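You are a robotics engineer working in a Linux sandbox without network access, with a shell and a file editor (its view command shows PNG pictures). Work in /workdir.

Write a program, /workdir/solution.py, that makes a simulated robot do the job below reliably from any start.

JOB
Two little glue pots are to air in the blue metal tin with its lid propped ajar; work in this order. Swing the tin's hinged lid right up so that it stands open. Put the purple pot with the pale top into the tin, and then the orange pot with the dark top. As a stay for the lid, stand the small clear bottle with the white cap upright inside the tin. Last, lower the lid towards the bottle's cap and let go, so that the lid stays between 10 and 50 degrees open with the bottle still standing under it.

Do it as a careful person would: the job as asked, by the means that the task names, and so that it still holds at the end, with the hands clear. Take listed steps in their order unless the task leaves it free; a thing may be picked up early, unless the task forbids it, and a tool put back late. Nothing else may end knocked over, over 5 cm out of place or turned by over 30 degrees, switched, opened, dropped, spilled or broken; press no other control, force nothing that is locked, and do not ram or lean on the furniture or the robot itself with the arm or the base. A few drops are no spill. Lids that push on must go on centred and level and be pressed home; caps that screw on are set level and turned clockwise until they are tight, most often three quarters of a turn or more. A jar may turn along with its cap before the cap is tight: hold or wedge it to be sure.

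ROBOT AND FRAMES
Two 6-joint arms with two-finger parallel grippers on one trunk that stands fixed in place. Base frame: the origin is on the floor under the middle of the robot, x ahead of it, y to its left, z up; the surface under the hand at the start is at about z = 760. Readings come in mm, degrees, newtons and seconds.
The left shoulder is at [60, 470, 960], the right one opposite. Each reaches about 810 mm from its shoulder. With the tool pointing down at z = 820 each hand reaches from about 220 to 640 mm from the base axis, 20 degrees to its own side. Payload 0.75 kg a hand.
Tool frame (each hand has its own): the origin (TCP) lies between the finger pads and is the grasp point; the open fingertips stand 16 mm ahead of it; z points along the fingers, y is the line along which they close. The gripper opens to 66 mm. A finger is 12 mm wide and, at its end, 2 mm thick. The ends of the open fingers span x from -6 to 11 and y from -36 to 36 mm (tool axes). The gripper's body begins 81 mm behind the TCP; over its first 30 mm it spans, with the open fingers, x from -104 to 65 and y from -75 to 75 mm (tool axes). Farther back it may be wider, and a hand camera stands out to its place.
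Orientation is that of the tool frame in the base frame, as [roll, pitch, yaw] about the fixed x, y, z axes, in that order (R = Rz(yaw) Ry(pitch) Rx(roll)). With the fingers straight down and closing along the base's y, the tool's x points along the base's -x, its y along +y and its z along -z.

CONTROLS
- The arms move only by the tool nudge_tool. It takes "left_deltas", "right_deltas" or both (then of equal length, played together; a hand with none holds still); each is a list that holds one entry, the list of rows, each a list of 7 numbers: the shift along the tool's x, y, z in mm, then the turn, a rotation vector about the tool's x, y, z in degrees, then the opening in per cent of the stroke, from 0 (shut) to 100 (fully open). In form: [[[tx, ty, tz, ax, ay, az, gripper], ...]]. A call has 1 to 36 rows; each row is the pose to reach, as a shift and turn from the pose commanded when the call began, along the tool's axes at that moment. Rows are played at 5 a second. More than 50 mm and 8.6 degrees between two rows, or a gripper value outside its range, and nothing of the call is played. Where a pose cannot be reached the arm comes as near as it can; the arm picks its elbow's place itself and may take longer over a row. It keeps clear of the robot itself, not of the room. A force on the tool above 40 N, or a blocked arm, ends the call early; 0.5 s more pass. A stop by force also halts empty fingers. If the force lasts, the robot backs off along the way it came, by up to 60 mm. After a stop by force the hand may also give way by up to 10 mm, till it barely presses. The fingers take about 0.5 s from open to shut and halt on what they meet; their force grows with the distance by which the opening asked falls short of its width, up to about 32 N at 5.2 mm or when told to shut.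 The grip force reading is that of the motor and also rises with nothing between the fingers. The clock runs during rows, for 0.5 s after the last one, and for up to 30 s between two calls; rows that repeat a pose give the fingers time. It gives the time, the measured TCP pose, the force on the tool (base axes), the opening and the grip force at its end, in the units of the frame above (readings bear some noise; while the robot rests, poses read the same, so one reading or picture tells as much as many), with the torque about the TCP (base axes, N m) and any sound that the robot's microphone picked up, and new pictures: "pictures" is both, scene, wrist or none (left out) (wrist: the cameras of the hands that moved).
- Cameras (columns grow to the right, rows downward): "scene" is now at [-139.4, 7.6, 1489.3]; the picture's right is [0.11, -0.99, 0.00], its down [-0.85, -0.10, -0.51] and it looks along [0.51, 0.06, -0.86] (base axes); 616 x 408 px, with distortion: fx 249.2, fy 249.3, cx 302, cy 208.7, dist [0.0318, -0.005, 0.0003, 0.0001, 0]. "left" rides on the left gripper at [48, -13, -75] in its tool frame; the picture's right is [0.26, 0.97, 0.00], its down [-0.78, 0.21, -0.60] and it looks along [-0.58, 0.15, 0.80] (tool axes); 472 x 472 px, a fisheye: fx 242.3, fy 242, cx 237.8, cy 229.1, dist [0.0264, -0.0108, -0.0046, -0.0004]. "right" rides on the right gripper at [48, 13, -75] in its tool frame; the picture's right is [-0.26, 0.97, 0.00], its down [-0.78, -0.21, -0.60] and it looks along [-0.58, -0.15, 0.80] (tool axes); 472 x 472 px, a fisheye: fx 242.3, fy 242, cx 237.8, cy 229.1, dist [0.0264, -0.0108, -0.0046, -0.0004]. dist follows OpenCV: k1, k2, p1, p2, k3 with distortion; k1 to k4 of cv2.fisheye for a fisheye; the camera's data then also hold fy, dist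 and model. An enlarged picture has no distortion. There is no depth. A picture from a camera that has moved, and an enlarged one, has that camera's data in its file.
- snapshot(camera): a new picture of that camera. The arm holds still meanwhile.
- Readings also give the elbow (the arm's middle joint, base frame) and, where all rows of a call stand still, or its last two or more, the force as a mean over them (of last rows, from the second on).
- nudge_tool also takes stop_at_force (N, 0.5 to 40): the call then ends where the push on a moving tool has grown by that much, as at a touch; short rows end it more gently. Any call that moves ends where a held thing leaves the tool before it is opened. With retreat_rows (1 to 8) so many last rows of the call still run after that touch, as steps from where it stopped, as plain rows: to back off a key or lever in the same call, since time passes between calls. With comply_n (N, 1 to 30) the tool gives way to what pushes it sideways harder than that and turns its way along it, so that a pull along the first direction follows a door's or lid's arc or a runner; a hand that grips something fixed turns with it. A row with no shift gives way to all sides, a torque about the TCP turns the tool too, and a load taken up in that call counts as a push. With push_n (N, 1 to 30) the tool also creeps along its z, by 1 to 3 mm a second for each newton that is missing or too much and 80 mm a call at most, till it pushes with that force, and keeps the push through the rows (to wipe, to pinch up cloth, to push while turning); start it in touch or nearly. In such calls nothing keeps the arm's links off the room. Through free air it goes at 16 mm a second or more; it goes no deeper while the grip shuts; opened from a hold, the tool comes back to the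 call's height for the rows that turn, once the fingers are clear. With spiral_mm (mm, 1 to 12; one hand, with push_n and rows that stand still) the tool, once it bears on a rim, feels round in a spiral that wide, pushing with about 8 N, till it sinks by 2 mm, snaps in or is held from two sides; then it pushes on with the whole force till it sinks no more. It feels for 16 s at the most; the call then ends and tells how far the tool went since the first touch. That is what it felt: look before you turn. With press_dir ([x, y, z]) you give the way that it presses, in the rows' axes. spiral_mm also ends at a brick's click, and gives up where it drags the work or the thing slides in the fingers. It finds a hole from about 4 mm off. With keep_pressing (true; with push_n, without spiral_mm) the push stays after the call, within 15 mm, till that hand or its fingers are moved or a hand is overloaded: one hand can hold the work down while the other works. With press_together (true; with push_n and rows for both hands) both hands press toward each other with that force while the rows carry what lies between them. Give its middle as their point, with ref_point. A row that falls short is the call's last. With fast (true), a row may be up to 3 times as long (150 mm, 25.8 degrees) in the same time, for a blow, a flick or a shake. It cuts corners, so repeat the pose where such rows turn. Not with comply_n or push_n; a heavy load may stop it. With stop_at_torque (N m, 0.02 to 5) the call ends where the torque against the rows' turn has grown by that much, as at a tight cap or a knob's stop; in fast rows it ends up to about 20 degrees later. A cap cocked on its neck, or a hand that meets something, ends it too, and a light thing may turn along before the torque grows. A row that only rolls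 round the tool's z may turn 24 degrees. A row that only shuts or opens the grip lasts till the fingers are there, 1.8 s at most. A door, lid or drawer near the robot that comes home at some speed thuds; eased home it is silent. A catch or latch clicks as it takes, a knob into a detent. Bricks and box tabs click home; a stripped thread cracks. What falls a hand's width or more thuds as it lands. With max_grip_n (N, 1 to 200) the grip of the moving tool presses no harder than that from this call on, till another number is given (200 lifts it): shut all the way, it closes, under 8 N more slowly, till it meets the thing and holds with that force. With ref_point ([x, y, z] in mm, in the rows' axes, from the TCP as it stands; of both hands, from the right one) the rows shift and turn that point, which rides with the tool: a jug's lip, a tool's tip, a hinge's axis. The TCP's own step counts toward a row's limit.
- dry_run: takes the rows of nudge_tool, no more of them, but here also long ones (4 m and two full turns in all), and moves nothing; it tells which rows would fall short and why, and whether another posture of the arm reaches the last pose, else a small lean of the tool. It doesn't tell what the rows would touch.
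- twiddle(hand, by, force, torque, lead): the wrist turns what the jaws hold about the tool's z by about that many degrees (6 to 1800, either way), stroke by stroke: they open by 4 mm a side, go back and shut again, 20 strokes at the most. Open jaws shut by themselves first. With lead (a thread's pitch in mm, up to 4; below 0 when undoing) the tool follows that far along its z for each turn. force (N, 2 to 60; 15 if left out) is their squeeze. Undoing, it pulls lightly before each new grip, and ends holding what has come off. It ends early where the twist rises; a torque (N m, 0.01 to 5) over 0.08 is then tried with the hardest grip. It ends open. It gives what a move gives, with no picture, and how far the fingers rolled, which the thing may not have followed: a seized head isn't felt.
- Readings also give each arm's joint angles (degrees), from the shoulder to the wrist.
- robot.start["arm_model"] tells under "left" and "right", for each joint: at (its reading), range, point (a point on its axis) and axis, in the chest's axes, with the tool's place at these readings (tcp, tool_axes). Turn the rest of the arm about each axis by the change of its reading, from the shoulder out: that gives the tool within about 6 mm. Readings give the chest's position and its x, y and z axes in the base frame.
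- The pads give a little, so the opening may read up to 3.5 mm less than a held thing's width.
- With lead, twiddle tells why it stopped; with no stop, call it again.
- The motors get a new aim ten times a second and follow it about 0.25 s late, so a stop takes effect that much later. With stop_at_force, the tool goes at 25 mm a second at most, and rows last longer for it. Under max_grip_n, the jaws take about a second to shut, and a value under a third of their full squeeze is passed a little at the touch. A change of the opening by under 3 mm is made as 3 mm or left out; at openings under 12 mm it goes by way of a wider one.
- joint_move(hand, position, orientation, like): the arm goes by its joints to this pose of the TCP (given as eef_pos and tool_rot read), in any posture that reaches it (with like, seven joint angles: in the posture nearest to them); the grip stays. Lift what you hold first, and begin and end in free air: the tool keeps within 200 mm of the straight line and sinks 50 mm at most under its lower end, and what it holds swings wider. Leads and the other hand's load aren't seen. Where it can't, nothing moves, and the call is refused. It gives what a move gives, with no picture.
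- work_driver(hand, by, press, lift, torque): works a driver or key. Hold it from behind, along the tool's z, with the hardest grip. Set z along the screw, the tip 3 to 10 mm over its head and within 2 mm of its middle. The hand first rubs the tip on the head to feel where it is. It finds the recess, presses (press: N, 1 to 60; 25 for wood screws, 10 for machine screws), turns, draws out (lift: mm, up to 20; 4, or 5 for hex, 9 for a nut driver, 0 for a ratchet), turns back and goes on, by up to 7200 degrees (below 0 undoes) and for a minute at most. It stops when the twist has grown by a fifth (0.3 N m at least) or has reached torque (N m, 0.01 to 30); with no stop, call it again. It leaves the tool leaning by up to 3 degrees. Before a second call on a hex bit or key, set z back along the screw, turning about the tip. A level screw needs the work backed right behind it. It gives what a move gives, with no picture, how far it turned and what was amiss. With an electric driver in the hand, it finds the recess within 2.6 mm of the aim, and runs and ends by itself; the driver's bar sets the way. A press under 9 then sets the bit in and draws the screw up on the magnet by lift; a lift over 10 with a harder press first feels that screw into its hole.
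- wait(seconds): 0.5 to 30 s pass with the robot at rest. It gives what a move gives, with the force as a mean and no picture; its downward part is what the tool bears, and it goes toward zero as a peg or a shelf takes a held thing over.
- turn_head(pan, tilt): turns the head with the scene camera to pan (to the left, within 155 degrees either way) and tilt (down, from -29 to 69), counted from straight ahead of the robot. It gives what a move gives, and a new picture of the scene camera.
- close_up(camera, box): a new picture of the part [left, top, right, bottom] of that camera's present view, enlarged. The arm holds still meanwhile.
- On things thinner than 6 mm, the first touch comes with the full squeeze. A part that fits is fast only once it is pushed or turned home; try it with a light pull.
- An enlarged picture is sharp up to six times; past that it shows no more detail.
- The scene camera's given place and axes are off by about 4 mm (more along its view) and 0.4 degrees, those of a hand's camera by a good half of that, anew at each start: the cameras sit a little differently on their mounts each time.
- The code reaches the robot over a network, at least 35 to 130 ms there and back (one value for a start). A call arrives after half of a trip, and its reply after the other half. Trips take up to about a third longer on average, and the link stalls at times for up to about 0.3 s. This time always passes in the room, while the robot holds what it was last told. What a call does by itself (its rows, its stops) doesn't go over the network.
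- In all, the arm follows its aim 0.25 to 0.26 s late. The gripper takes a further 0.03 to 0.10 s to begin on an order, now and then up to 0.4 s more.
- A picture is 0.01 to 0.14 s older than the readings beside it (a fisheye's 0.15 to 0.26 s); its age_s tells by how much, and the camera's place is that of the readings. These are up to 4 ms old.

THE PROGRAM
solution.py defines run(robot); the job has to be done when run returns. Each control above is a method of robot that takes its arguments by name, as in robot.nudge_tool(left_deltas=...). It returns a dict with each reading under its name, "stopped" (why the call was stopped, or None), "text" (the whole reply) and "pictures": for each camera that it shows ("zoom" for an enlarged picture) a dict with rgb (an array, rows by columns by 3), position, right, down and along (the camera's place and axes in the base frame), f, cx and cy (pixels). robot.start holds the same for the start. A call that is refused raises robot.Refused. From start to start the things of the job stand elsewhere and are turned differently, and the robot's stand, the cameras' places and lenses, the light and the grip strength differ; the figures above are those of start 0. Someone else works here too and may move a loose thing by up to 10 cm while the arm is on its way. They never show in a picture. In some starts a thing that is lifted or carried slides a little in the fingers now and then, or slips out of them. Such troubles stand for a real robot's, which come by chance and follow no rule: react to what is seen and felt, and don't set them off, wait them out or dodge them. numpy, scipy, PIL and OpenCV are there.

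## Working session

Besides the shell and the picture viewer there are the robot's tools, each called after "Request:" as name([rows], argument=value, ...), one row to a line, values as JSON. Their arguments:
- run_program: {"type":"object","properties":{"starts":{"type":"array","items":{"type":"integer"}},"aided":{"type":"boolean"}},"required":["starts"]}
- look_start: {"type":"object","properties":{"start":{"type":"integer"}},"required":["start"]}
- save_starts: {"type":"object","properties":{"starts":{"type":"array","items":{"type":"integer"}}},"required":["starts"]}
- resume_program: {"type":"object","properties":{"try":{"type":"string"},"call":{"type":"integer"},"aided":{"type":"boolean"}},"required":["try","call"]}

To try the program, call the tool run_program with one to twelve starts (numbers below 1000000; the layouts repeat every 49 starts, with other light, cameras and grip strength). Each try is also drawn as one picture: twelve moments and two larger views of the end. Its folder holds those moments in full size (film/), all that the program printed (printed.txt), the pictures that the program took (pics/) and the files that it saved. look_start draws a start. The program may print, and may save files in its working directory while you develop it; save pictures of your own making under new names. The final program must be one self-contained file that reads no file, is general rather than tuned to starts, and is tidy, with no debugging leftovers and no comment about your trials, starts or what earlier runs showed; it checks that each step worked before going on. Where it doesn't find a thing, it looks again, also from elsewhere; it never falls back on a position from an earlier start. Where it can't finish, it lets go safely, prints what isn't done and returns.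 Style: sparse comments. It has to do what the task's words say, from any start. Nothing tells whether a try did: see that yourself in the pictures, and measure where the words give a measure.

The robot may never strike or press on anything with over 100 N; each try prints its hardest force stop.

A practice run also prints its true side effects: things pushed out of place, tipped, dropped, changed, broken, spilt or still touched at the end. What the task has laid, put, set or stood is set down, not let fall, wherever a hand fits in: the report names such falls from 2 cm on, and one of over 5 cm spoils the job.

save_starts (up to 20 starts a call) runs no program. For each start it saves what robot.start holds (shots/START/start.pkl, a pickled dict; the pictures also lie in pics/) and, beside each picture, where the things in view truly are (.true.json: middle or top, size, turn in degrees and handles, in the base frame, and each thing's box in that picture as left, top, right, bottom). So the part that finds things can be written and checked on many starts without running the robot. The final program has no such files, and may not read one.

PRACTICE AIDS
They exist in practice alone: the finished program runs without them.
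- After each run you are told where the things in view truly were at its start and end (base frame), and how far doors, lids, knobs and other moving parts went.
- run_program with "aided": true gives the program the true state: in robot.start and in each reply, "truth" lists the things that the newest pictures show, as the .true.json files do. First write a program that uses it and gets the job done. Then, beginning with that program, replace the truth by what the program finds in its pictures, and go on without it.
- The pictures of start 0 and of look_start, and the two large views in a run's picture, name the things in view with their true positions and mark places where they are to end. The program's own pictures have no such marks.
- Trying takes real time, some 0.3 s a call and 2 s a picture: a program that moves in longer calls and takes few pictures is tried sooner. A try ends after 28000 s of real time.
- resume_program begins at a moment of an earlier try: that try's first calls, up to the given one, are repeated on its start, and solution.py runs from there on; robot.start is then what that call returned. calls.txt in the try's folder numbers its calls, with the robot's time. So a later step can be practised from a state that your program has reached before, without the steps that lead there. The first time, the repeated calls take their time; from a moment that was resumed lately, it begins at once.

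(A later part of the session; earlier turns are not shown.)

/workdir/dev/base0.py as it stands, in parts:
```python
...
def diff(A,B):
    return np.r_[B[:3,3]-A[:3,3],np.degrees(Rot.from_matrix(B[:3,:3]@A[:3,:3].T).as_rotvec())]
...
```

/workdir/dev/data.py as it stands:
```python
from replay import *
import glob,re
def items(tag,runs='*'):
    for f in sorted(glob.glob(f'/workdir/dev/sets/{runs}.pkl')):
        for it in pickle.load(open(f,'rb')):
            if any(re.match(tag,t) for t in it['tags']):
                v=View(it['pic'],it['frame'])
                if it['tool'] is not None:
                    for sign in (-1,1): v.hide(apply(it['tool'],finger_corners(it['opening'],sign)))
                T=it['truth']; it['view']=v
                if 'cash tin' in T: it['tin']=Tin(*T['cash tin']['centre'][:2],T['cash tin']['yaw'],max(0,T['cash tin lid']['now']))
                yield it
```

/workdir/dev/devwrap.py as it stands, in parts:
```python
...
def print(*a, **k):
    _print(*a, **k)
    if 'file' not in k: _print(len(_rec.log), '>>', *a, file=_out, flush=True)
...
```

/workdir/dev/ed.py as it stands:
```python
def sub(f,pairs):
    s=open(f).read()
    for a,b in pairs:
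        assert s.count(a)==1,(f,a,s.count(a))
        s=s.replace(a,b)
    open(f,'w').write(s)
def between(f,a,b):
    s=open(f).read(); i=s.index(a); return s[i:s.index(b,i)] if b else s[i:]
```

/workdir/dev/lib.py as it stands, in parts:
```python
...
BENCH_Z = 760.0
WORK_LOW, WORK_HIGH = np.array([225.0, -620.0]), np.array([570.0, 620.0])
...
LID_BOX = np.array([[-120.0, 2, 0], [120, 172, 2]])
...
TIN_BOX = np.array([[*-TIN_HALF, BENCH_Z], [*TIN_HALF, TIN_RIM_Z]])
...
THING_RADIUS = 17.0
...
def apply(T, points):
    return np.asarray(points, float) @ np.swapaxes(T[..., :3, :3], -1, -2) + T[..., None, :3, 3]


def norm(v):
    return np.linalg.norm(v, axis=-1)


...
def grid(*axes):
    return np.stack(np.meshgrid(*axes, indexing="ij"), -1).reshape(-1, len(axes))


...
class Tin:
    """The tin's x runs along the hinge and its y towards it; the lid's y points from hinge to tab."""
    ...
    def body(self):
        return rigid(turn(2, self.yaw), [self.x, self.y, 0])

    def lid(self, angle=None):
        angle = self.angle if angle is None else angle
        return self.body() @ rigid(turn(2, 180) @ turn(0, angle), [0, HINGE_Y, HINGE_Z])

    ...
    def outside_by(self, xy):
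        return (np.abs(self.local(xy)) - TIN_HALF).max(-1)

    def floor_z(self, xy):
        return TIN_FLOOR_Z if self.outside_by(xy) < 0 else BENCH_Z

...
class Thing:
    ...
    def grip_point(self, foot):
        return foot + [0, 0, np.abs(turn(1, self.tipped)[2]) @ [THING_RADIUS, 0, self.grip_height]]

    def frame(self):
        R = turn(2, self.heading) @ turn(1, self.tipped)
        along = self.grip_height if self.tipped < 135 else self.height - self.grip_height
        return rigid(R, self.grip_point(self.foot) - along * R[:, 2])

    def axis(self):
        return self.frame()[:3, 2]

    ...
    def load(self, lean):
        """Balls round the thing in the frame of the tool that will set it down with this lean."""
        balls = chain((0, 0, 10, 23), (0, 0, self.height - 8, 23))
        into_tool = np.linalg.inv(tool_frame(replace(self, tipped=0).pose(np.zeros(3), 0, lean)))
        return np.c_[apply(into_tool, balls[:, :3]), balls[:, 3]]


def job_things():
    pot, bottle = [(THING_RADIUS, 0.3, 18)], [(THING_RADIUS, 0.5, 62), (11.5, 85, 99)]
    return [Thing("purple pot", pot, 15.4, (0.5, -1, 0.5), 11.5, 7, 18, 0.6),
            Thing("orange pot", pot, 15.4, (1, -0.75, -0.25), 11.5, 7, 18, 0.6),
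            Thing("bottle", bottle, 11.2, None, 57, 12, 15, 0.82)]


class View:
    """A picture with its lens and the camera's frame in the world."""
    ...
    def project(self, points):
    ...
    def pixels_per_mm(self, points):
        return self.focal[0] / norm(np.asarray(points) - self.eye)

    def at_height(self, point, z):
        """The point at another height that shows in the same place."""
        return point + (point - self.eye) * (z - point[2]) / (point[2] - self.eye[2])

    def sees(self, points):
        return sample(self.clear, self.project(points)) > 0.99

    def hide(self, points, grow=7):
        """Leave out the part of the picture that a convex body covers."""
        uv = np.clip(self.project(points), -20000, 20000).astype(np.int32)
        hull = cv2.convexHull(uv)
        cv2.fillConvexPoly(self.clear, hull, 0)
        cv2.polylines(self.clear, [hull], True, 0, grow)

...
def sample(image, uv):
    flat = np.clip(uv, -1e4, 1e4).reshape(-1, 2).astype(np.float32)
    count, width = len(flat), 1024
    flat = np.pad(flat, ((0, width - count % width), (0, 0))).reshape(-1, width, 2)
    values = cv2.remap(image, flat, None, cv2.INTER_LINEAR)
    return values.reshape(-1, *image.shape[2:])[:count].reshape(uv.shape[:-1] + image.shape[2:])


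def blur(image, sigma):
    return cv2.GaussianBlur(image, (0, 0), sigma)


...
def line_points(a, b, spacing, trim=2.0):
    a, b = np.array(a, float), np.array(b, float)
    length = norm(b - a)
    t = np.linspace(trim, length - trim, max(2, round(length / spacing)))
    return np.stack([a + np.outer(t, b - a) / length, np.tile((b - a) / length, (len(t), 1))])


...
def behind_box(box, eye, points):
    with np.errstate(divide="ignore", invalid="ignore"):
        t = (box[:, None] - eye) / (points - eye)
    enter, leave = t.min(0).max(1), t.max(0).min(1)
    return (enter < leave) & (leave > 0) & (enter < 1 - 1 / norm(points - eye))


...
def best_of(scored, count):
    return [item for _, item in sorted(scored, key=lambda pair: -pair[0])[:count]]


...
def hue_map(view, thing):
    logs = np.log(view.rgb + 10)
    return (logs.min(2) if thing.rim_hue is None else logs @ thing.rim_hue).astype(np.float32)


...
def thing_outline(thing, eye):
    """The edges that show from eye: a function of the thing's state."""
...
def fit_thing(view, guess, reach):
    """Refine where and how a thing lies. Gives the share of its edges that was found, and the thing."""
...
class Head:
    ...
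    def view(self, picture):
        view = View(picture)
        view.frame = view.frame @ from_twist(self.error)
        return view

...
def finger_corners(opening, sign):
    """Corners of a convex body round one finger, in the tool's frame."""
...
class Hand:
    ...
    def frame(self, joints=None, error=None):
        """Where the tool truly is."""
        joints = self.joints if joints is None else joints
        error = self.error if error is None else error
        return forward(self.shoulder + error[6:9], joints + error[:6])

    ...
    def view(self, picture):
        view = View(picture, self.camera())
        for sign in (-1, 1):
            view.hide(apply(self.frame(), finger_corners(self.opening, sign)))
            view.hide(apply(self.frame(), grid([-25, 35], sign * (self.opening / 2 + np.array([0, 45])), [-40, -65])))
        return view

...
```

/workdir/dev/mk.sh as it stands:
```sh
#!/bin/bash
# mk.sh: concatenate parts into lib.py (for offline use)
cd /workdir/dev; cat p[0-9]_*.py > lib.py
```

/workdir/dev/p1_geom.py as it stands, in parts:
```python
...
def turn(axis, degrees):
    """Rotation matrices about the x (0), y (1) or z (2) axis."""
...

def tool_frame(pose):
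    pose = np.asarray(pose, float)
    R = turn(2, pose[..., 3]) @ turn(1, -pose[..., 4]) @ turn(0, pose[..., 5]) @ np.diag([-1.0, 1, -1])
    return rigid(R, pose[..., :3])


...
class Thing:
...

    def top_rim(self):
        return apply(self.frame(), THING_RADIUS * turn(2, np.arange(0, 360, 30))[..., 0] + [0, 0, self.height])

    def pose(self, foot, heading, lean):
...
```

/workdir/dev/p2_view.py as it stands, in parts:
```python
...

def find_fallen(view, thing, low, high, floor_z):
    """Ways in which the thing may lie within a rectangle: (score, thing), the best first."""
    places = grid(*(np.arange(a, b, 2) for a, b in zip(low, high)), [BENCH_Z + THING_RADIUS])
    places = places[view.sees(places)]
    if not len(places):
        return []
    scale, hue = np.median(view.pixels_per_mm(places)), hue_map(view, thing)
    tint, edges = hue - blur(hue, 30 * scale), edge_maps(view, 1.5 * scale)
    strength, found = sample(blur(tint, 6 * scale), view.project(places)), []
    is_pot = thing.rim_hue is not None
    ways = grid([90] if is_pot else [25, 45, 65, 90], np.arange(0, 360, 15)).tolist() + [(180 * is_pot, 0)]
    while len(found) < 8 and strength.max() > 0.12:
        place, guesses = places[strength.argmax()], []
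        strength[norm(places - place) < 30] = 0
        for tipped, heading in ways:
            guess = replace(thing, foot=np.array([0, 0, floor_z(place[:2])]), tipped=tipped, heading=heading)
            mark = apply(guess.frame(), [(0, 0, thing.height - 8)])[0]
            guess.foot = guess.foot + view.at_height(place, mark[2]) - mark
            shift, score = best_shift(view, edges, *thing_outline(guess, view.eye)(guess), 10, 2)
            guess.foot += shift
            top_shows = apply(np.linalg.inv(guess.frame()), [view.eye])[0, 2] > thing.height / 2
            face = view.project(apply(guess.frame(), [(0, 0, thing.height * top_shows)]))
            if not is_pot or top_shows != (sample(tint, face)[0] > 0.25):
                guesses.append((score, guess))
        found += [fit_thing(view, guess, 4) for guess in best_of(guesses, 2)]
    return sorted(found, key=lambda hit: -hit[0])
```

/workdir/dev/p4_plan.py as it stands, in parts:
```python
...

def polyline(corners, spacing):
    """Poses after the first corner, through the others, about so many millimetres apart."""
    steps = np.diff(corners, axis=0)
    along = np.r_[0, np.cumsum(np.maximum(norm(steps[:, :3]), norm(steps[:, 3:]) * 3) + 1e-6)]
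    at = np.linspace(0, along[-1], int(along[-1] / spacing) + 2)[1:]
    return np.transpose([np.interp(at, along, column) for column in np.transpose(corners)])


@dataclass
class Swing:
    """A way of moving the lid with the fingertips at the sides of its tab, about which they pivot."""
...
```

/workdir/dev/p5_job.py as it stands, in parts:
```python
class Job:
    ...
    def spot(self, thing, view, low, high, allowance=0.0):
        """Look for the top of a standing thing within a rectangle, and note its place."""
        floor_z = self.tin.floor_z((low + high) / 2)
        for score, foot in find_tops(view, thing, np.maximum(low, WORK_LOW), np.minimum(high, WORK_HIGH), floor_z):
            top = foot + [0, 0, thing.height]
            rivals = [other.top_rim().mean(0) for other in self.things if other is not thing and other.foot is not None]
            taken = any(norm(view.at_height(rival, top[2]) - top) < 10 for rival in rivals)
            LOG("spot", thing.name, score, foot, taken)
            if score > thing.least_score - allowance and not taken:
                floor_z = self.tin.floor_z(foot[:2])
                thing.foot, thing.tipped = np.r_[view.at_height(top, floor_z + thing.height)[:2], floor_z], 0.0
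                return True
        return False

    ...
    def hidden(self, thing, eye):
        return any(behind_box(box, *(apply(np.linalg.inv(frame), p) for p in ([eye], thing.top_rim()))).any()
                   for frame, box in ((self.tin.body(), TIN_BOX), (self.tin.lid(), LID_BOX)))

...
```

View /workdir/pics/m1.png

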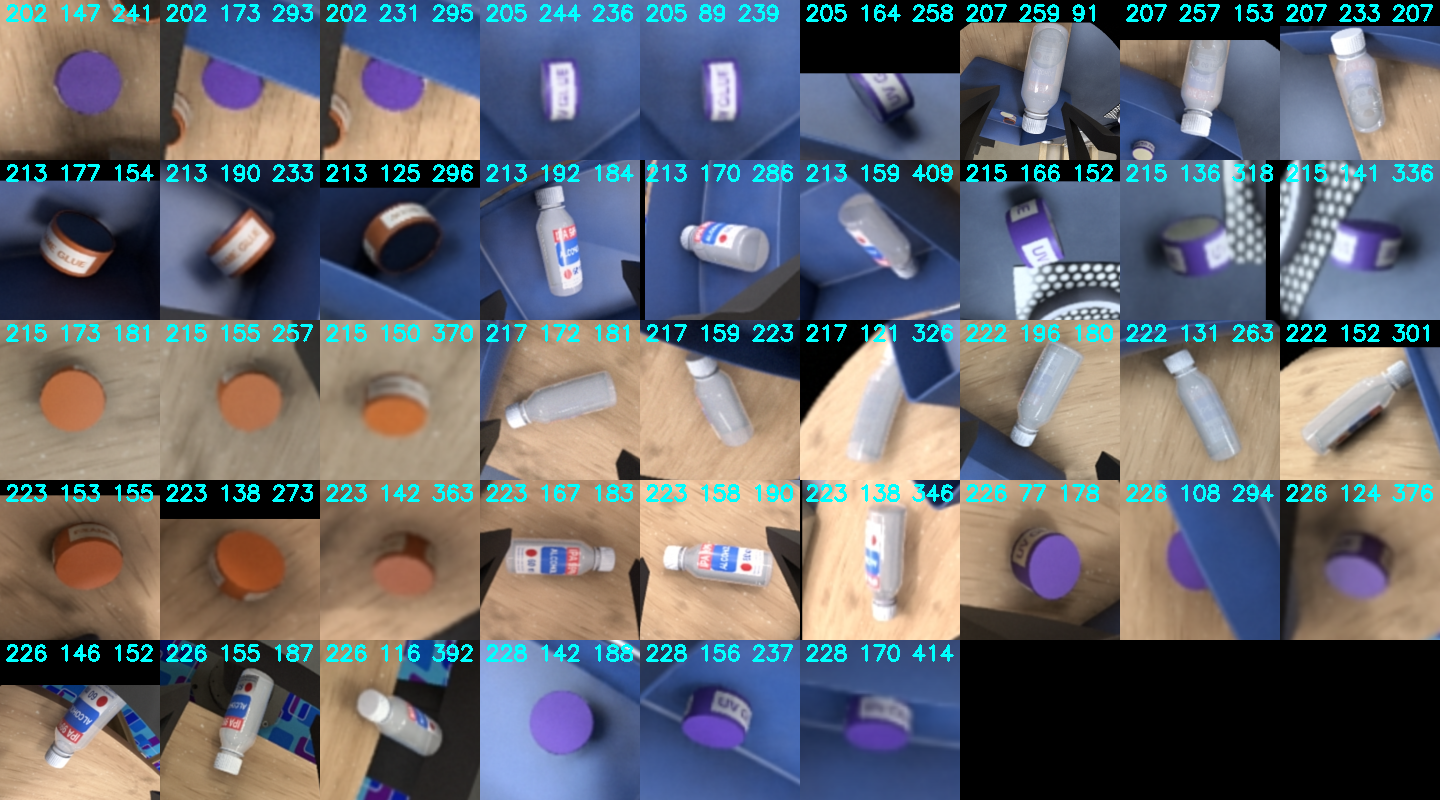

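```bash
cd /workdir/dev; cat > fal.py <<'E'
from lib import *
def silhouette_match(view, hue, thing, reach):
    """The level shift at which the thing's hue best fills its silhouette, and how well it does."""
    middle = thing.grip_point(thing.foot)
    hull = cv2.convexHull(view.project(thing_outline(thing, view.eye)(thing)[0]).astype(np.float32))[:, 0]
    scale = view.pixels_per_mm(middle)
    rim, along = np.concatenate([line_points(a, b, 3*scale, 0.1) for a, b in zip(hull, np.roll(hull, -1, 0))], 1) if 0 else resample(hull)
    outward = along[:, ::-1] * [scale, -scale]
    shifts = grid(*[np.arange(-reach, reach + 1, 2)] * 2, [0])
    rim = rim + (view.project(middle + shifts) - view.project(middle))[:, None]
    inside = np.maximum(sample(hue, rim - 1.5 * outward), sample(hue, rim - 5 * outward))
    score = np.tanh((inside - sample(hue, rim + 3 * outward)) / 0.15).mean(1)
    return score.max(), replace(thing, foot=thing.foot + shifts[score.argmax()])
def resample(hull):
    closed=np.r_[hull,hull[:1]]
    s=np.r_[0,np.cumsum(norm(np.diff(closed,axis=0)))]
    rim=np.transpose([np.interp(np.linspace(0,s[-1],48,endpoint=False),s,c) for c in closed.T])
    along=np.roll(rim,-1,0)-np.roll(rim,1,0)
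    return rim,along/norm(along)[:,None]
def find_fallen2(view, thing, low, high, floor_z):
    places = grid(*(np.arange(a, b, 2) for a, b in zip(low, high)), [BENCH_Z + THING_RADIUS])
    places = places[view.sees(places)]
    if not len(places):
        return []
    is_pot = thing.rim_hue is not None
    scale, hue = np.median(view.pixels_per_mm(places)), blur(hue_map(view, thing),0.6)
    tint = hue - blur(hue, 30 * scale)
    strength, found = sample(blur(tint, 6 * scale), view.project(places)), []
    ways = grid([90] if is_pot else [25, 45, 65, 90], np.arange(0, 360, 10)).tolist() + [(180, 0)]*is_pot+[(0,0)]
    while len(found) < 15 and strength.max() > 0.1:
        place, guesses = places[strength.argmax()], []
        strength[norm(places - place) < 30] = 0
        for tipped, heading in ways:
            guess = replace(thing, foot=np.array([0, 0, floor_z(place[:2])]), tipped=tipped, heading=heading)
            mark = apply(guess.frame(), [(0, 0, thing.height - 9)])[0]
            guess.foot = guess.foot + view.at_height(place, mark[2]) - mark
            eye = apply(np.linalg.inv(guess.frame()), [view.eye])[0]
            if is_pot or norm(eye[:2])>0.5*norm(eye):
                score,guess=silhouette_match(view, hue, guess, 12)
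                top_shows = eye[2] > thing.height / 2
                face = view.project(apply(guess.frame(), [(0, 0, thing.height * top_shows)]))
                if not is_pot or top_shows != (sample(tint, face)[0] > 0.25):
                    guesses.append((score,guess))
        for guess in best_of(guesses, 3):
            share,g=fit_thing(view, guess, 4)
            m=g.grip_point(g.foot)
            uv=view.project(thing_outline(g, view.eye)(g)[0])
            found.append((share,silhouette_match(view,hue,g,0)[0],float(np.percentile(sample(hue,uv+0.12*(view.project(m)-uv)),75)),view.sees(thing_outline(g, view.eye)(g)[0]).mean(),g))
    return found
E
cat > h11.py <<'E'
from data import *
from fal import *
N=['uv glue pot','frame glue pot','alcohol bottle']
S=pickle.load(open('sets/fallen.dat','rb')); k=int(sys.argv[1]); res=[]; seen=set()
for n,it in enumerate(S):
    key=(it['run'],tuple((it['frame'][:3,3]/25).round()),str([it['truth'].get(a,{}).get('centre') for a in N]))
    if key in seen or it['frame'][2,3]>1080: continue
    seen.add(key)
    if len(seen)%2!=k: continue
    T=it['truth']; v=View(it['pic'],it['frame'])
    for sign in (-1,1): v.hide(apply(it['tool'],finger_corners(it['opening'],sign)))
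    tin=Tin(*T['cash tin']['centre'][:2],T['cash tin']['yaw'],T['cash tin lid']['now'])
    for j,th in enumerate(job_things()):
        if N[j] not in T: continue
        t=T[N[j]]; c=np.array(t['centre'],float); t0=time.time()
        f=find_fallen2(v,th,np.maximum(v.eye[:2]-220,WORK_LOW),np.minimum(v.eye[:2]+220,WORK_HIGH),tin.floor_z)
        hid=any(behind_box(box,*(apply(np.linalg.inv(fr),p) for p in ([v.eye],c+grid([-12,12],[-12,12],[8])))).any() for fr,box in ((tin.lid(),LID_BOX),(tin.body(),TIN_BOX+[[0,0,69],[0,0,0]]))[:2 if tin.outside_by(c[:2])>0 else 1])
        vis=v.sees(c+grid([-17,17],[-17,17],[0])).all() and not hid and norm(c[:2]-v.eye[:2])<170 and c[2]<830 and 225<c[0]<570
        out=[]
        for *sc,g in f:
            mid=apply(g.frame(),[(0,0,9 if j<2 else 48)])[0]
            ok=norm(mid-c)<13 and abs(g.tipped-t.get('tilt',0))<20
            if ok and j==2 and g.tipped>20: d=np.array(it['cap'])-c; ok=g.axis()@d/norm(d)>.93
            out.append((ok,*sc,norm(mid-c),g.tipped))
        res.append((it['run'],it['call'],j,t.get('tilt',0),vis,np.array(out,float).reshape(-1,7),time.time()-t0))
pickle.dump(res,open(f'/tmp/h11_{k}.pkl','wb'))
E
export OMP_NUM_THREADS=1 OPENBLAS_NUM_THREADS=1; time (python h11.py 0 & python h11.py 1; wait)
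cat > h12.py <<'E'
import pickle,numpy as np
np.set_printoptions(precision=2,suppress=True,linewidth=200)
res=sum((pickle.load(open(f'/tmp/h11_{k}.pkl','rb')) for k in (0,1)),[])
print('time',np.percentile([r[6] for r in res],[50,100]))
for j in range(3):
    R=[r for r in res if r[2]==j]; f=lambda o:o[:,1]+o[:,2]
    print('thing',j,len(R),'cols: ok share sil hue vis dist tipped')
    T=[(f(r[5][r[5][:,0]>0]).max(initial=0),r) for r in R if r[4] and r[3]>10]
    print(' true',np.sort([t[0] for t in T]))
    for s,r in sorted(T,key=lambda t:t[0])[:5]: print('   T',r[0][9:],r[1],r[3],r[5][np.argsort(-f(r[5]))[:1]],r[5][r[5][:,0]>0][:1])
    F=[(f(o).max(),r,o[f(o).argmax()]) for r in R for o in [r[5][(r[5][:,0]==0)]] if len(o) and f(o).max()>=f(r[5]).max()]
    for s,r,o in sorted(F,key=lambda t:-t[0])[:7]: print('   F',r[0][9:],r[1],r[3],int(r[4]),o)
E
python h12.py
```

```text
time [0.91 1.52]
thing 0 153 cols: ok share sil hue vis dist tipped
 true [0.   0.   1.84 1.94 1.96 1.97 1.98 1.98 1.99 1.99]
   T 205 89 90 [[  0.     0.84   1.     0.63   1.   193.64  90.  ]] []
   T 228 147 180 [[ 0.    0.68  0.98  0.57  1.    8.87 90.  ]] []
   T 228 126 180 [[  1.     0.91   0.93   0.36   1.     1.45 180.  ]] [[  1.     0.91   0.93   0.36   1.     1.45 180.  ]]
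   T 226 120 180 [[  1.     0.94   1.     0.48   1.     3.14 180.  ]] [[  1.     0.94   1.     0.48   1.     3.14 180.  ]]
   T 228 112 180 [[  1.     0.97   0.99   0.5    1.     0.92 180.  ]] [[  1.     0.97   0.99   0.5    1.     0.92 180.  ]]
   F 205 89 90 1 [  0.     0.84   1.     0.63   1.   193.64  90.  ]
   F 226 108 180 0 [  0.     0.79   0.9    0.98   1.   118.85  90.  ]
   F 207 230 0 0 [  0.     0.71   0.98   0.77   0.5  334.91  90.  ]
   F 226 77 180 0 [ 0.    0.69  0.99  0.48  0.74  8.29 90.  ]
   F 228 147 180 1 [ 0.    0.68  0.98  0.57  1.    8.87 90.  ]
   F 223 162 99 0 [   0.      0.76    0.9     1.03    1.   1333.42   90.  ]
   F 205 199 90 0 [  0.     0.9    0.76   0.1    0.72 485.4   90.  ]
thing 1 153 cols: ok share sil hue vis dist tipped
 true [1.69 1.72 1.74 1.91 1.93 1.95 1.95 1.96 2.  ]
   T 213 141 90 [[ 1.    0.7   0.99  0.63  1.    3.85 90.  ]] [[ 1.    0.69  0.99  0.58  1.    3.25 90.  ]]
   T 213 177 90 [[ 1.    0.95  0.76  0.25  1.    1.51 90.  ]] [[ 1.    0.54  0.84  0.54  1.   10.41 90.  ]]
   T 223 153 180 [[  1.     0.94   0.8    0.74   1.     3.63 180.  ]] [[  1.     0.94   0.8    0.74   1.     3.63 180.  ]]
   T 215 155 180 [[  1.     0.92   0.98   0.51   1.     4.27 180.  ]] [[  1.     0.92   0.98   0.51   1.     4.27 180.  ]]
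   T 213 175 90 [[ 1.    0.94  0.99  0.53  1.    1.77 90.  ]] [[ 1.    0.93  0.99  0.53  1.    1.67 90.  ]]
   F 228 112 0 0 [  0.     0.98   0.99   0.05   1.   108.28 180.  ]
   F 228 140 0 0 [  0.     0.98   0.99   0.06   1.   109.82 180.  ]
   F 207 227 0 1 [ 0.    1.    0.96  0.03  1.   51.81  0.  ]
   F 228 142 0 1 [  0.     1.     0.93   0.02   1.   108.18   0.  ]
   F 228 147 0 1 [  0.     0.94   0.99   0.06   1.   109.08 180.  ]
   F 217 136 0 0 [  0.     0.97   0.94   0.04   1.   129.4    0.  ]
   F 217 105 0 1 [  0.     0.89   0.97   0.31   1.     3.3  180.  ]
thing 2 153 cols: ok share sil hue vis dist tipped
 true [0.   0.   0.   0.   1.57 1.69 1.72 1.72 1.77 1.79 1.79 1.86 1.88 1.89 1.9  1.9  1.91 1.92 1.92 1.93 1.93 1.94 1.94 1.95 1.97]
   T 213 154 90 [[ 0.    0.65  0.8   5.21  0.89 26.38 55.  ]] []
   T 222 122 90 [[  0.     0.59   0.72   5.36   0.63 202.44  90.  ]] []
   T 223 162 90 [[  0.     0.59   0.83   5.32   1.   173.6   90.  ]] []
   T 215 150 90 [[  0.     0.47   0.64   4.76   1.   805.7   60.  ]] []
   T 223 133 90 [[ 1.    0.71  0.86  5.26  0.92  5.39 90.  ]] [[ 1.    0.65  0.89  5.24  0.93  2.22 90.  ]]
   F 226 116 79 0 [  0.     0.75   0.89   5.51   0.8  348.67  52.  ]
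   F 202 93 0 1 [  0.     0.79   0.85   5.36   0.47 185.6   30.  ]
   F 219 223 90 0 [  0.     0.7    0.89   5.25   1.   156.52  72.  ]
   F 217 121 90 0 [ 0.    0.74  0.83  5.4   0.47 28.04 61.  ]
   F 222 150 90 0 [  0.     0.75   0.8    5.07   0.81 201.36  62.  ]
   F 219 180 90 0 [ 0.    0.68  0.87  5.3   0.9  47.66 29.  ]
   F 219 227 90 0 [ 0.    0.85  0.69  5.21  0.53 84.36 90.  ]
real	3m19.980s
user	6m34.361s
sys	0m0.874s
```

```bash
cd /workdir/dev; python - <<'E'
from ed import *
old=between('p2_view.py','def find_fallen(',None)
new='''def best_silhouette(view, hue, thing, reach):
    """The level shift at which a thing's hue best fills its silhouette: a score up to 1, and the shifted thing."""
    middle, eye = thing.grip_point(thing.foot), apply(np.linalg.inv(thing.frame()), [view.eye])[0]
    shifts = grid(*[np.arange(-reach, reach + 1, 2)] * 2, [0])
    moves = (view.project(middle + shifts) - view.project(middle))[:, None]
    hull = cv2.convexHull(view.project(thing_outline(thing, view.eye)(thing)[0]).astype(np.float32))[:, 0]
    rim = polyline(np.r_[hull, hull[:1]], cv2.arcLength(hull, True) / 48)
    along = np.roll(rim, -1, 0) - np.roll(rim, 1, 0)
    outward = along[:, ::-1] * [1, -1] / norm(along)[:, None] * view.pixels_per_mm(middle)
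    deep, inside, outside = (sample(hue, rim + d * outward + moves) for d in (-5, -1.5, 3))
    score = np.tanh((np.maximum(deep, inside) - outside) / 0.12).mean(1)
    if thing.rim_hue is None:
        score -= norm(eye[:2]) < 0.5 * norm(eye)
    else:
        top_shows = eye[2] > thing.height / 2
        face = view.project(apply(thing.frame(), grid([-6, 6], [-6, 6], [thing.height * top_shows])))
        coloured = (sample(hue, face + moves) > outside.mean(1, keepdims=True) + 0.1).mean(1)
        score -= np.abs(coloured - (not top_shows)) * max(abs(eye[2]) / norm(eye) - 0.15, 0.01)
    return score.max(), replace(thing, foot=thing.foot + shifts[score.argmax()])


def find_fallen(view, thing, low, high, floor_z):
    """How the thing most likely lies within a rectangle: a score up to 1, and the thing."""
    places = grid(*(np.arange(a, b, 2) for a, b in zip(low + [20, 0], high)), [BENCH_Z + THING_RADIUS])
    places, found = places[view.sees(places)], [(0.0, thing)]
    if not len(places):
        return found[0]
    scale, hue = np.median(view.pixels_per_mm(places)), blur(np.maximum(hue_map(view, thing), 0.22), 0.6)
    strength = sample(blur(np.clip(hue - blur(hue, 30 * scale), 0, 0.4), 6 * scale), view.project(places))
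    slants, ends = ([25, 45, 65, 90], [0]) if thing.rim_hue is None else ([90], [0, 180])
    while len(found) < 18 and strength.max() > 0.04:
        place, guesses = places[strength.argmax()], []
        strength[norm(places - place) < 30] = 0
        for tipped, heading in np.r_[grid(slants, np.arange(0, 360, 10)), grid(ends, [0])]:
            guess = replace(thing, foot=np.array([0, 0, floor_z(place[:2])]), tipped=tipped, heading=heading)
            mark = apply(guess.frame(), [(0, 0, thing.height - 9)])[0]
            guess.foot = guess.foot + view.at_height(place, mark[2]) - mark
            guesses.append(best_silhouette(view, hue, guess, 12))
        for share, fitted in (fit_thing(view, guess, 4) for guess in best_of(guesses, 3)):
            whole = view.sees(thing_outline(fitted, view.eye)(fitted)[0]).mean() > 0.8
            found.append((whole * (share + best_silhouette(view, hue, fitted, 0)[0]) / 2, fitted))
    return max(found, key=lambda hit: hit[0])
'''
sub('p2_view.py',[(old,new)])
old=between('p4_plan.py','def polyline(','@dataclass\nclass Swing')
sub('p4_plan.py',[(old,'')])
sub('p1_geom.py',[('def tool_frame(',old.replace("Poses after the first corner, through the others, about so many millimetres apart.","Poses or points after the first corner, through the others, about evenly spaced.")+'def tool_frame(')])
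s=open('h11.py').read()
s=s.replace('from fal import *\n','').replace('f=find_fallen2(v,th,np.maximum(v.eye[:2]-220,WORK_LOW),np.minimum(v.eye[:2]+220,WORK_HIGH),tin.floor_z)','f=[find_fallen(v,th,np.maximum(v.eye[:2]-220,WORK_LOW),np.minimum(v.eye[:2]+220,WORK_HIGH),tin.floor_z)]; f=[x for x in f if x[0]>0]').replace('reshape(-1,7)','reshape(-1,4)').replace('norm(mid-c),g.tipped))','norm(mid-c),g.tipped))')
open('h11.py','w').write(s)
s=open('h12.py').read().replace('o[:,1]+o[:,2]','o[:,1]').replace('ok share sil hue vis dist tipped','ok score dist tipped').replace(",r[5][r[5][:,0]>0][:1])",")")
open('h12.py','w').write(s)
E
./mk.sh; export OMP_NUM_THREADS=1 OPENBLAS_NUM_THREADS=1; time (python h11.py 0 & python h11.py 1; wait); python h12.py
```

```text
time [0.91 1.52]
thing 0 153 cols: ok score dist tipped
 true [0.   0.   0.91 0.94 0.97 0.98 0.98 0.98 1.   1.  ]
   T 205 89 90 [[  0.     0.84   1.     0.63   1.   193.64  90.  ]]
   T 228 147 180 [[  0.     0.72   0.58   0.16   1.   140.44  90.  ]]
   T 228 126 180 [[  1.     0.91   0.93   0.36   1.     1.45 180.  ]]
   T 226 120 180 [[  1.     0.94   1.     0.48   1.     3.14 180.  ]]
   T 228 112 180 [[  1.     0.97   0.99   0.5    1.     0.92 180.  ]]
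   F 226 155 180 0 [  0.     0.96   0.64   0.26   1.   239.64  90.  ]
   F 205 106 90 0 [  0.     0.91   0.6    0.3    0.65 486.1   90.  ]
   F 205 199 90 0 [  0.     0.9    0.76   0.1    0.72 485.4   90.  ]
   F 226 157 180 0 [  0.     0.9    0.59   0.24   1.   240.42  90.  ]
   F 213 175 0 0 [  0.     0.9    0.59   0.22   1.   170.2   90.  ]
   F 222 122 0 0 [  0.     0.88   0.61   0.47   0.75 112.17  90.  ]
   F 217 136 0 1 [  0.     0.88   0.46   0.26   0.51 220.38  90.  ]
thing 1 153 cols: ok score dist tipped
 true [0.7  0.92 0.94 0.94 0.95 0.95 0.96 0.97 1.  ]
   T 213 141 90 [[  0.     0.79   0.83  -0.02   1.   128.44  90.  ]]
   T 215 155 180 [[  1.     0.92   0.98   0.51   1.     4.27 180.  ]]
   T 223 153 180 [[  1.     0.94   0.8    0.74   1.     3.63 180.  ]]
   T 213 175 90 [[ 1.    0.94  0.99  0.53  1.    1.77 90.  ]]
   T 215 171 180 [[  1.     0.95   1.     0.62   1.     4.45 180.  ]]
   F 207 227 0 1 [ 0.    1.    0.96  0.03  1.   51.81  0.  ]
   F 228 142 0 1 [  0.     1.     0.93   0.02   1.   108.18   0.  ]
   F 228 112 0 0 [  0.     0.98   0.99   0.05   1.   108.28 180.  ]
   F 228 140 0 0 [  0.     0.98   0.99   0.06   1.   109.82 180.  ]
   F 217 155 0 1 [  0.     0.98   0.86   0.35   1.     2.46 180.  ]
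   F 217 136 0 0 [  0.     0.97   0.94   0.04   1.   129.4    0.  ]
   F 228 147 0 1 [  0.     0.94   0.99   0.06   1.   109.08 180.  ]
thing 2 153 cols: ok score dist tipped
 true [0.   0.   0.   0.   0.71 0.78 0.83 0.9  0.92 0.93 0.94 0.94 0.95 0.95 0.95 0.95 0.96 0.97 0.97 0.98 0.99 0.99 0.99 1.   1.  ]
   T 213 154 90 [[ 0.    0.65  0.8   5.21  0.89 26.38 55.  ]]
   T 222 122 90 [[  0.     0.6    0.67   5.27   0.47 129.64  21.  ]]
   T 223 162 90 [[ 0.    0.64  0.68  5.35  1.   12.7  76.  ]]
   T 215 150 90 [[  0.     0.47   0.64   4.76   1.   805.7   60.  ]]
   T 223 133 90 [[ 1.    0.71  0.86  5.26  0.92  5.39 90.  ]]
   F 219 227 90 0 [ 0.    0.85  0.69  5.21  0.53 84.36 90.  ]
   F 202 93 0 1 [  0.     0.82   0.75   5.36   0.47 184.98  33.  ]
   F 217 126 90 0 [  0.     0.8    0.13   4.86   0.51 649.1   70.  ]
   F 222 150 90 0 [  0.     0.79   0.5    5.01   0.5  208.48  46.  ]
   F 223 99 0 1 [  0.     0.78   0.63   5.21   0.58 150.12  75.  ]
   F 213 177 90 0 [ 0.    0.75  0.47  4.36  0.54 92.91 57.  ]
   F 226 116 79 0 [  0.     0.75   0.89   5.51   0.8  348.67  52.  ]Traceback (most recent call last):
  File "/workdir/dev/h11.py", line 15, in <module>
    f=[find_fallen(v,th,np.maximum(v.eye[:2]-220,WORK_LOW),np.minimum(v.eye[:2]+220,WORK_HIGH),tin.floor_z)]; f=[x for x in f if x[0]>0]
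       ~~~~~~~~~~~^^^^^^^^^^^^^^^^^^^^^^^^^^^^^^^^^^^^^^^^^^^^^^^^^^^^^^^^^^^^^^^^^^^^^^^^^^^^^^^^^^^^^^^^^
  File "/workdir/dev/lib.py", line 753, in find_fallen
    guesses.append(best_silhouette(view, hue, guess, 12))
                   ~~~~~~~~~~~~~~~^^^^^^^^^^^^^^^^^^^^^^
  File "/workdir/dev/lib.py", line 721, in best_silhouette
    hull = cv2.convexHull(view.project(thing_outline(thing, view.eye)(thing)[0]).astype(np.float32))[:, 0]
           ~~~~~~~~~~~~~~~~~~~~~~~~~~~~~~~~~~~~~~~~~~~~~~~~~~~~~~~~~~~~~~~~~~~~~~~~~~~~~~~~~~~~~~~~~^^^^^^
TypeError: 'NoneType' object is not subscriptable
Traceback (most recent call last):
  File "/workdir/dev/h11.py", line 15, in <module>
    f=[find_fallen(v,th,np.maximum(v.eye[:2]-220,WORK_LOW),np.minimum(v.eye[:2]+220,WORK_HIGH),tin.floor_z)]; f=[x for x in f if x[0]>0]
       ~~~~~~~~~~~^^^^^^^^^^^^^^^^^^^^^^^^^^^^^^^^^^^^^^^^^^^^^^^^^^^^^^^^^^^^^^^^^^^^^^^^^^^^^^^^^^^^^^^^^
  File "/workdir/dev/lib.py", line 753, in find_fallen
    guesses.append(best_silhouette(view, hue, guess, 12))
                   ~~~~~~~~~~~~~~~^^^^^^^^^^^^^^^^^^^^^^
  File "/workdir/dev/lib.py", line 721, in best_silhouette
    hull = cv2.convexHull(view.project(thing_outline(thing, view.eye)(thing)[0]).astype(np.float32))[:, 0]
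           ~~~~~~~~~~~~~~~~~~~~~~~~~~~~~~~~~~~~~~~~~~~~~~~~~~~~~~~~~~~~~~~~~~~~~~~~~~~~~~~~~~~~~~~~~^^^^^^
TypeError: 'NoneType' object is not subscriptable

real	2m15.981s
user	2m57.016s
sys	0m0.589s
```

```bash
cd /workdir/dev; python - <<'E'
from ed import *
sub('p1_geom.py',[("""    def top_rim(self):
        return apply(self.frame(), THING_RADIUS * turn(2, np.arange(0, 360, 30))[..., 0] + [0, 0, self.height])
""","""    def circles(self):
        \"\"\"Points round both ends of each part; the last circle is the top's.\"\"\"
        outward = turn(2, np.arange(0, 360, 15))[..., 0]
        return apply(self.frame(), [radius * outward + [0, 0, z] for radius, *ends in self.parts for z in ends])
""")])
sub('p2_view.py',[("view.project(thing_outline(thing, view.eye)(thing)[0]).astype(np.float32))","view.project(thing.circles()).reshape(-1, 2).astype(np.float32))"),
("view.sees(thing_outline(fitted, view.eye)(fitted)[0]).mean()","view.sees(fitted.circles()).mean()")])
sub('p5_job.py',[("other.top_rim().mean(0)","other.circles()[-1].mean(0)"),("([eye], thing.top_rim())","([eye], thing.circles()[-1])")])
E
./mk.sh; export OMP_NUM_THREADS=1 OPENBLAS_NUM_THREADS=1; time (python h11.py 0 & python h11.py 1; wait); python h12.py
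```

```text
time [0.44 2.31]
thing 0 153 cols: ok score dist tipped
 true [0.   0.   0.85 0.93 0.95 0.96 0.97 0.97 0.98 0.98]
   T 205 89 90 []
   T 228 147 180 [[ 0.    0.82  8.87 90.  ]]
   T 228 126 180 [[  1.     0.85   1.35 180.  ]]
   T 226 135 180 [[  1.     0.93   3.59 180.  ]]
   T 226 133 180 [[  1.     0.95   4.01 180.  ]]
   F 228 147 180 1 [ 0.    0.82  8.87 90.  ]
   F 223 142 99 0 [  0.     0.77 810.87  90.  ]
   F 226 124 180 0 [  0.     0.74 386.    90.  ]
   F 226 139 180 0 [  0.     0.72 368.87  90.  ]
   F 205 106 90 0 [  0.     0.71 490.62  90.  ]
   F 217 126 0 0 [  0.     0.7  445.21  90.  ]
   F 205 199 90 0 [  0.     0.68 476.04  90.  ]
thing 1 153 cols: ok score dist tipped
 true [0.68 0.78 0.88 0.89 0.92 0.95 0.98 0.98 1.  ]
   T 213 177 90 [[ 1.    0.68  2.07 90.  ]]
   T 213 141 90 [[ 1.    0.78  3.02 90.  ]]
   T 223 153 180 [[  1.     0.88   3.63 180.  ]]
   T 213 175 90 [[ 1.    0.89  2.88 90.  ]]
   T 213 183 90 [[ 1.    0.92  2.09 90.  ]]
   F 226 93 0 0 [  0.     0.77 567.85 180.  ]
   F 223 142 180 0 [  0.     0.76 359.85  90.  ]
   F 219 250 180 0 [  0.     0.75 147.54  90.  ]
   F 226 124 0 0 [  0.     0.71 231.92  90.  ]
   F 228 142 0 1 [ 0.    0.69  8.82 90.  ]
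   F 228 105 0 0 [  0.     0.66 223.85  90.  ]
   F 219 239 180 0 [  0.     0.66 138.93  90.  ]
thing 2 153 cols: ok score dist tipped
 true [0.   0.   0.   0.   0.   0.   0.   0.   0.   0.   0.   0.   0.8  0.8  0.85 0.85 0.92 0.94 0.95 0.96 0.96 0.96 0.96 0.97 0.98]
   T 213 154 90 [[ 0.    0.68 21.94 63.  ]]
   T 222 122 90 [[ 0.    0.62 15.58 90.  ]]
   T 222 131 90 [[  0.     0.69 184.13  61.  ]]
   T 222 196 90 [[ 0.    0.63 98.61 24.  ]]
   T 223 162 90 [[  0.     0.7  173.92  90.  ]]
   F 226 116 79 0 [  0.     0.86 348.98  55.  ]
   F 222 150 90 0 [  0.     0.77 201.3   62.  ]
   F 222 158 90 0 [ 0.    0.77 31.29 61.  ]
   F 219 223 90 0 [  0.     0.76 173.08  90.  ]
   F 223 167 90 1 [ 0.    0.76  3.22 90.  ]
   F 217 134 90 0 [  0.     0.75 204.33  68.  ]
   F 222 194 90 1 [ 0.    0.75  4.42 90.  ]
real	3m9.394s
user	6m8.090s
sys	0m0.862s
```

```bash
cd /workdir/dev; python - <<'E'
from ed import *
sub('p2_view.py',[("np.clip(hue - blur(hue, 30 * scale), 0, 0.4)","np.maximum(hue - blur(hue, 30 * scale), 0) ** 2"),("strength.max() > 0.04","strength.max() > 0.008"),("len(found) < 18","len(found) < 22")])
E
./mk.sh; export OMP_NUM_THREADS=1 OPENBLAS_NUM_THREADS=1; time (python h11.py 0 & python h11.py 1; wait); python h12.py
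```

```text
time [0.6  3.18]
thing 0 153 cols: ok score dist tipped
 true [0.   0.   0.85 0.93 0.95 0.96 0.97 0.97 0.98 0.98]
   T 205 89 90 [[  0.     0.54 175.18  90.  ]]
   T 228 147 180 [[ 0.    0.81  9.17 90.  ]]
   T 228 126 180 [[  1.     0.85   1.33 180.  ]]
   T 226 135 180 [[  1.     0.93   3.58 180.  ]]
   T 226 133 180 [[  1.     0.95   4.01 180.  ]]
   F 228 147 180 1 [ 0.    0.81  9.17 90.  ]
   F 223 142 99 0 [  0.     0.77 810.87  90.  ]
   F 226 124 180 0 [  0.     0.75 386.23  90.  ]
   F 205 106 90 0 [  0.     0.71 490.62  90.  ]
   F 226 112 180 0 [ 0.    0.7   9.18 90.  ]
   F 205 199 90 0 [  0.     0.69 492.85  90.  ]
   F 226 139 180 0 [  0.     0.67 370.77  90.  ]
thing 1 153 cols: ok score dist tipped
 true [0.   0.66 0.75 0.89 0.92 0.94 0.97 0.98 1.  ]
   T 223 153 180 [[ 0.    0.72  9.06 90.  ]]
   T 213 177 90 [[ 1.    0.66  1.58 90.  ]]
   T 213 141 90 [[ 1.    0.75  3.24 90.  ]]
   T 213 175 90 [[ 1.    0.89  2.88 90.  ]]
   T 213 183 90 [[ 1.    0.92  2.09 90.  ]]
   F 223 142 180 0 [  0.     0.76 359.85  90.  ]
   F 226 93 0 0 [  0.     0.76 572.87 180.  ]
   F 219 250 180 0 [  0.     0.75 147.54  90.  ]
   F 223 153 180 1 [ 0.    0.72  9.06 90.  ]
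   F 226 124 0 0 [  0.     0.71 231.92  90.  ]
   F 223 128 180 0 [ 0.    0.7   8.96 90.  ]
   F 228 142 0 1 [ 0.    0.69  8.82 90.  ]
thing 2 153 cols: ok score dist tipped
 true [0.   0.   0.   0.   0.   0.8  0.87 0.87 0.89 0.9  0.91 0.94 0.94 0.95 0.95 0.96 0.96 0.96 0.96 0.97 0.97 0.98 0.98 0.98 0.99]
   T 207 239 44 [[ 0.    0.67 13.62 45.  ]]
   T 213 154 90 [[ 0.    0.61 58.75 45.  ]]
   T 222 122 90 [[  0.     0.57 134.83  65.  ]]
   T 223 162 90 [[  0.     0.73 173.46  90.  ]]
   T 215 150 90 [[  0.     0.56 798.38  64.  ]]
   F 226 116 79 0 [  0.     0.82 350.05  65.  ]
   F 217 134 90 0 [  0.     0.76 205.65  69.  ]
   F 219 247 90 0 [ 0.    0.74 41.42 26.  ]
   F 219 223 90 0 [ 0.    0.74 50.14 44.  ]
   F 219 180 90 0 [ 0.    0.74 46.1  30.  ]
   F 223 128 90 0 [  0.     0.74 301.47  67.  ]
   F 223 162 90 1 [  0.     0.73 173.46  90.  ]
real	3m48.024s
user	7m21.872s
sys	0m0.928s
```

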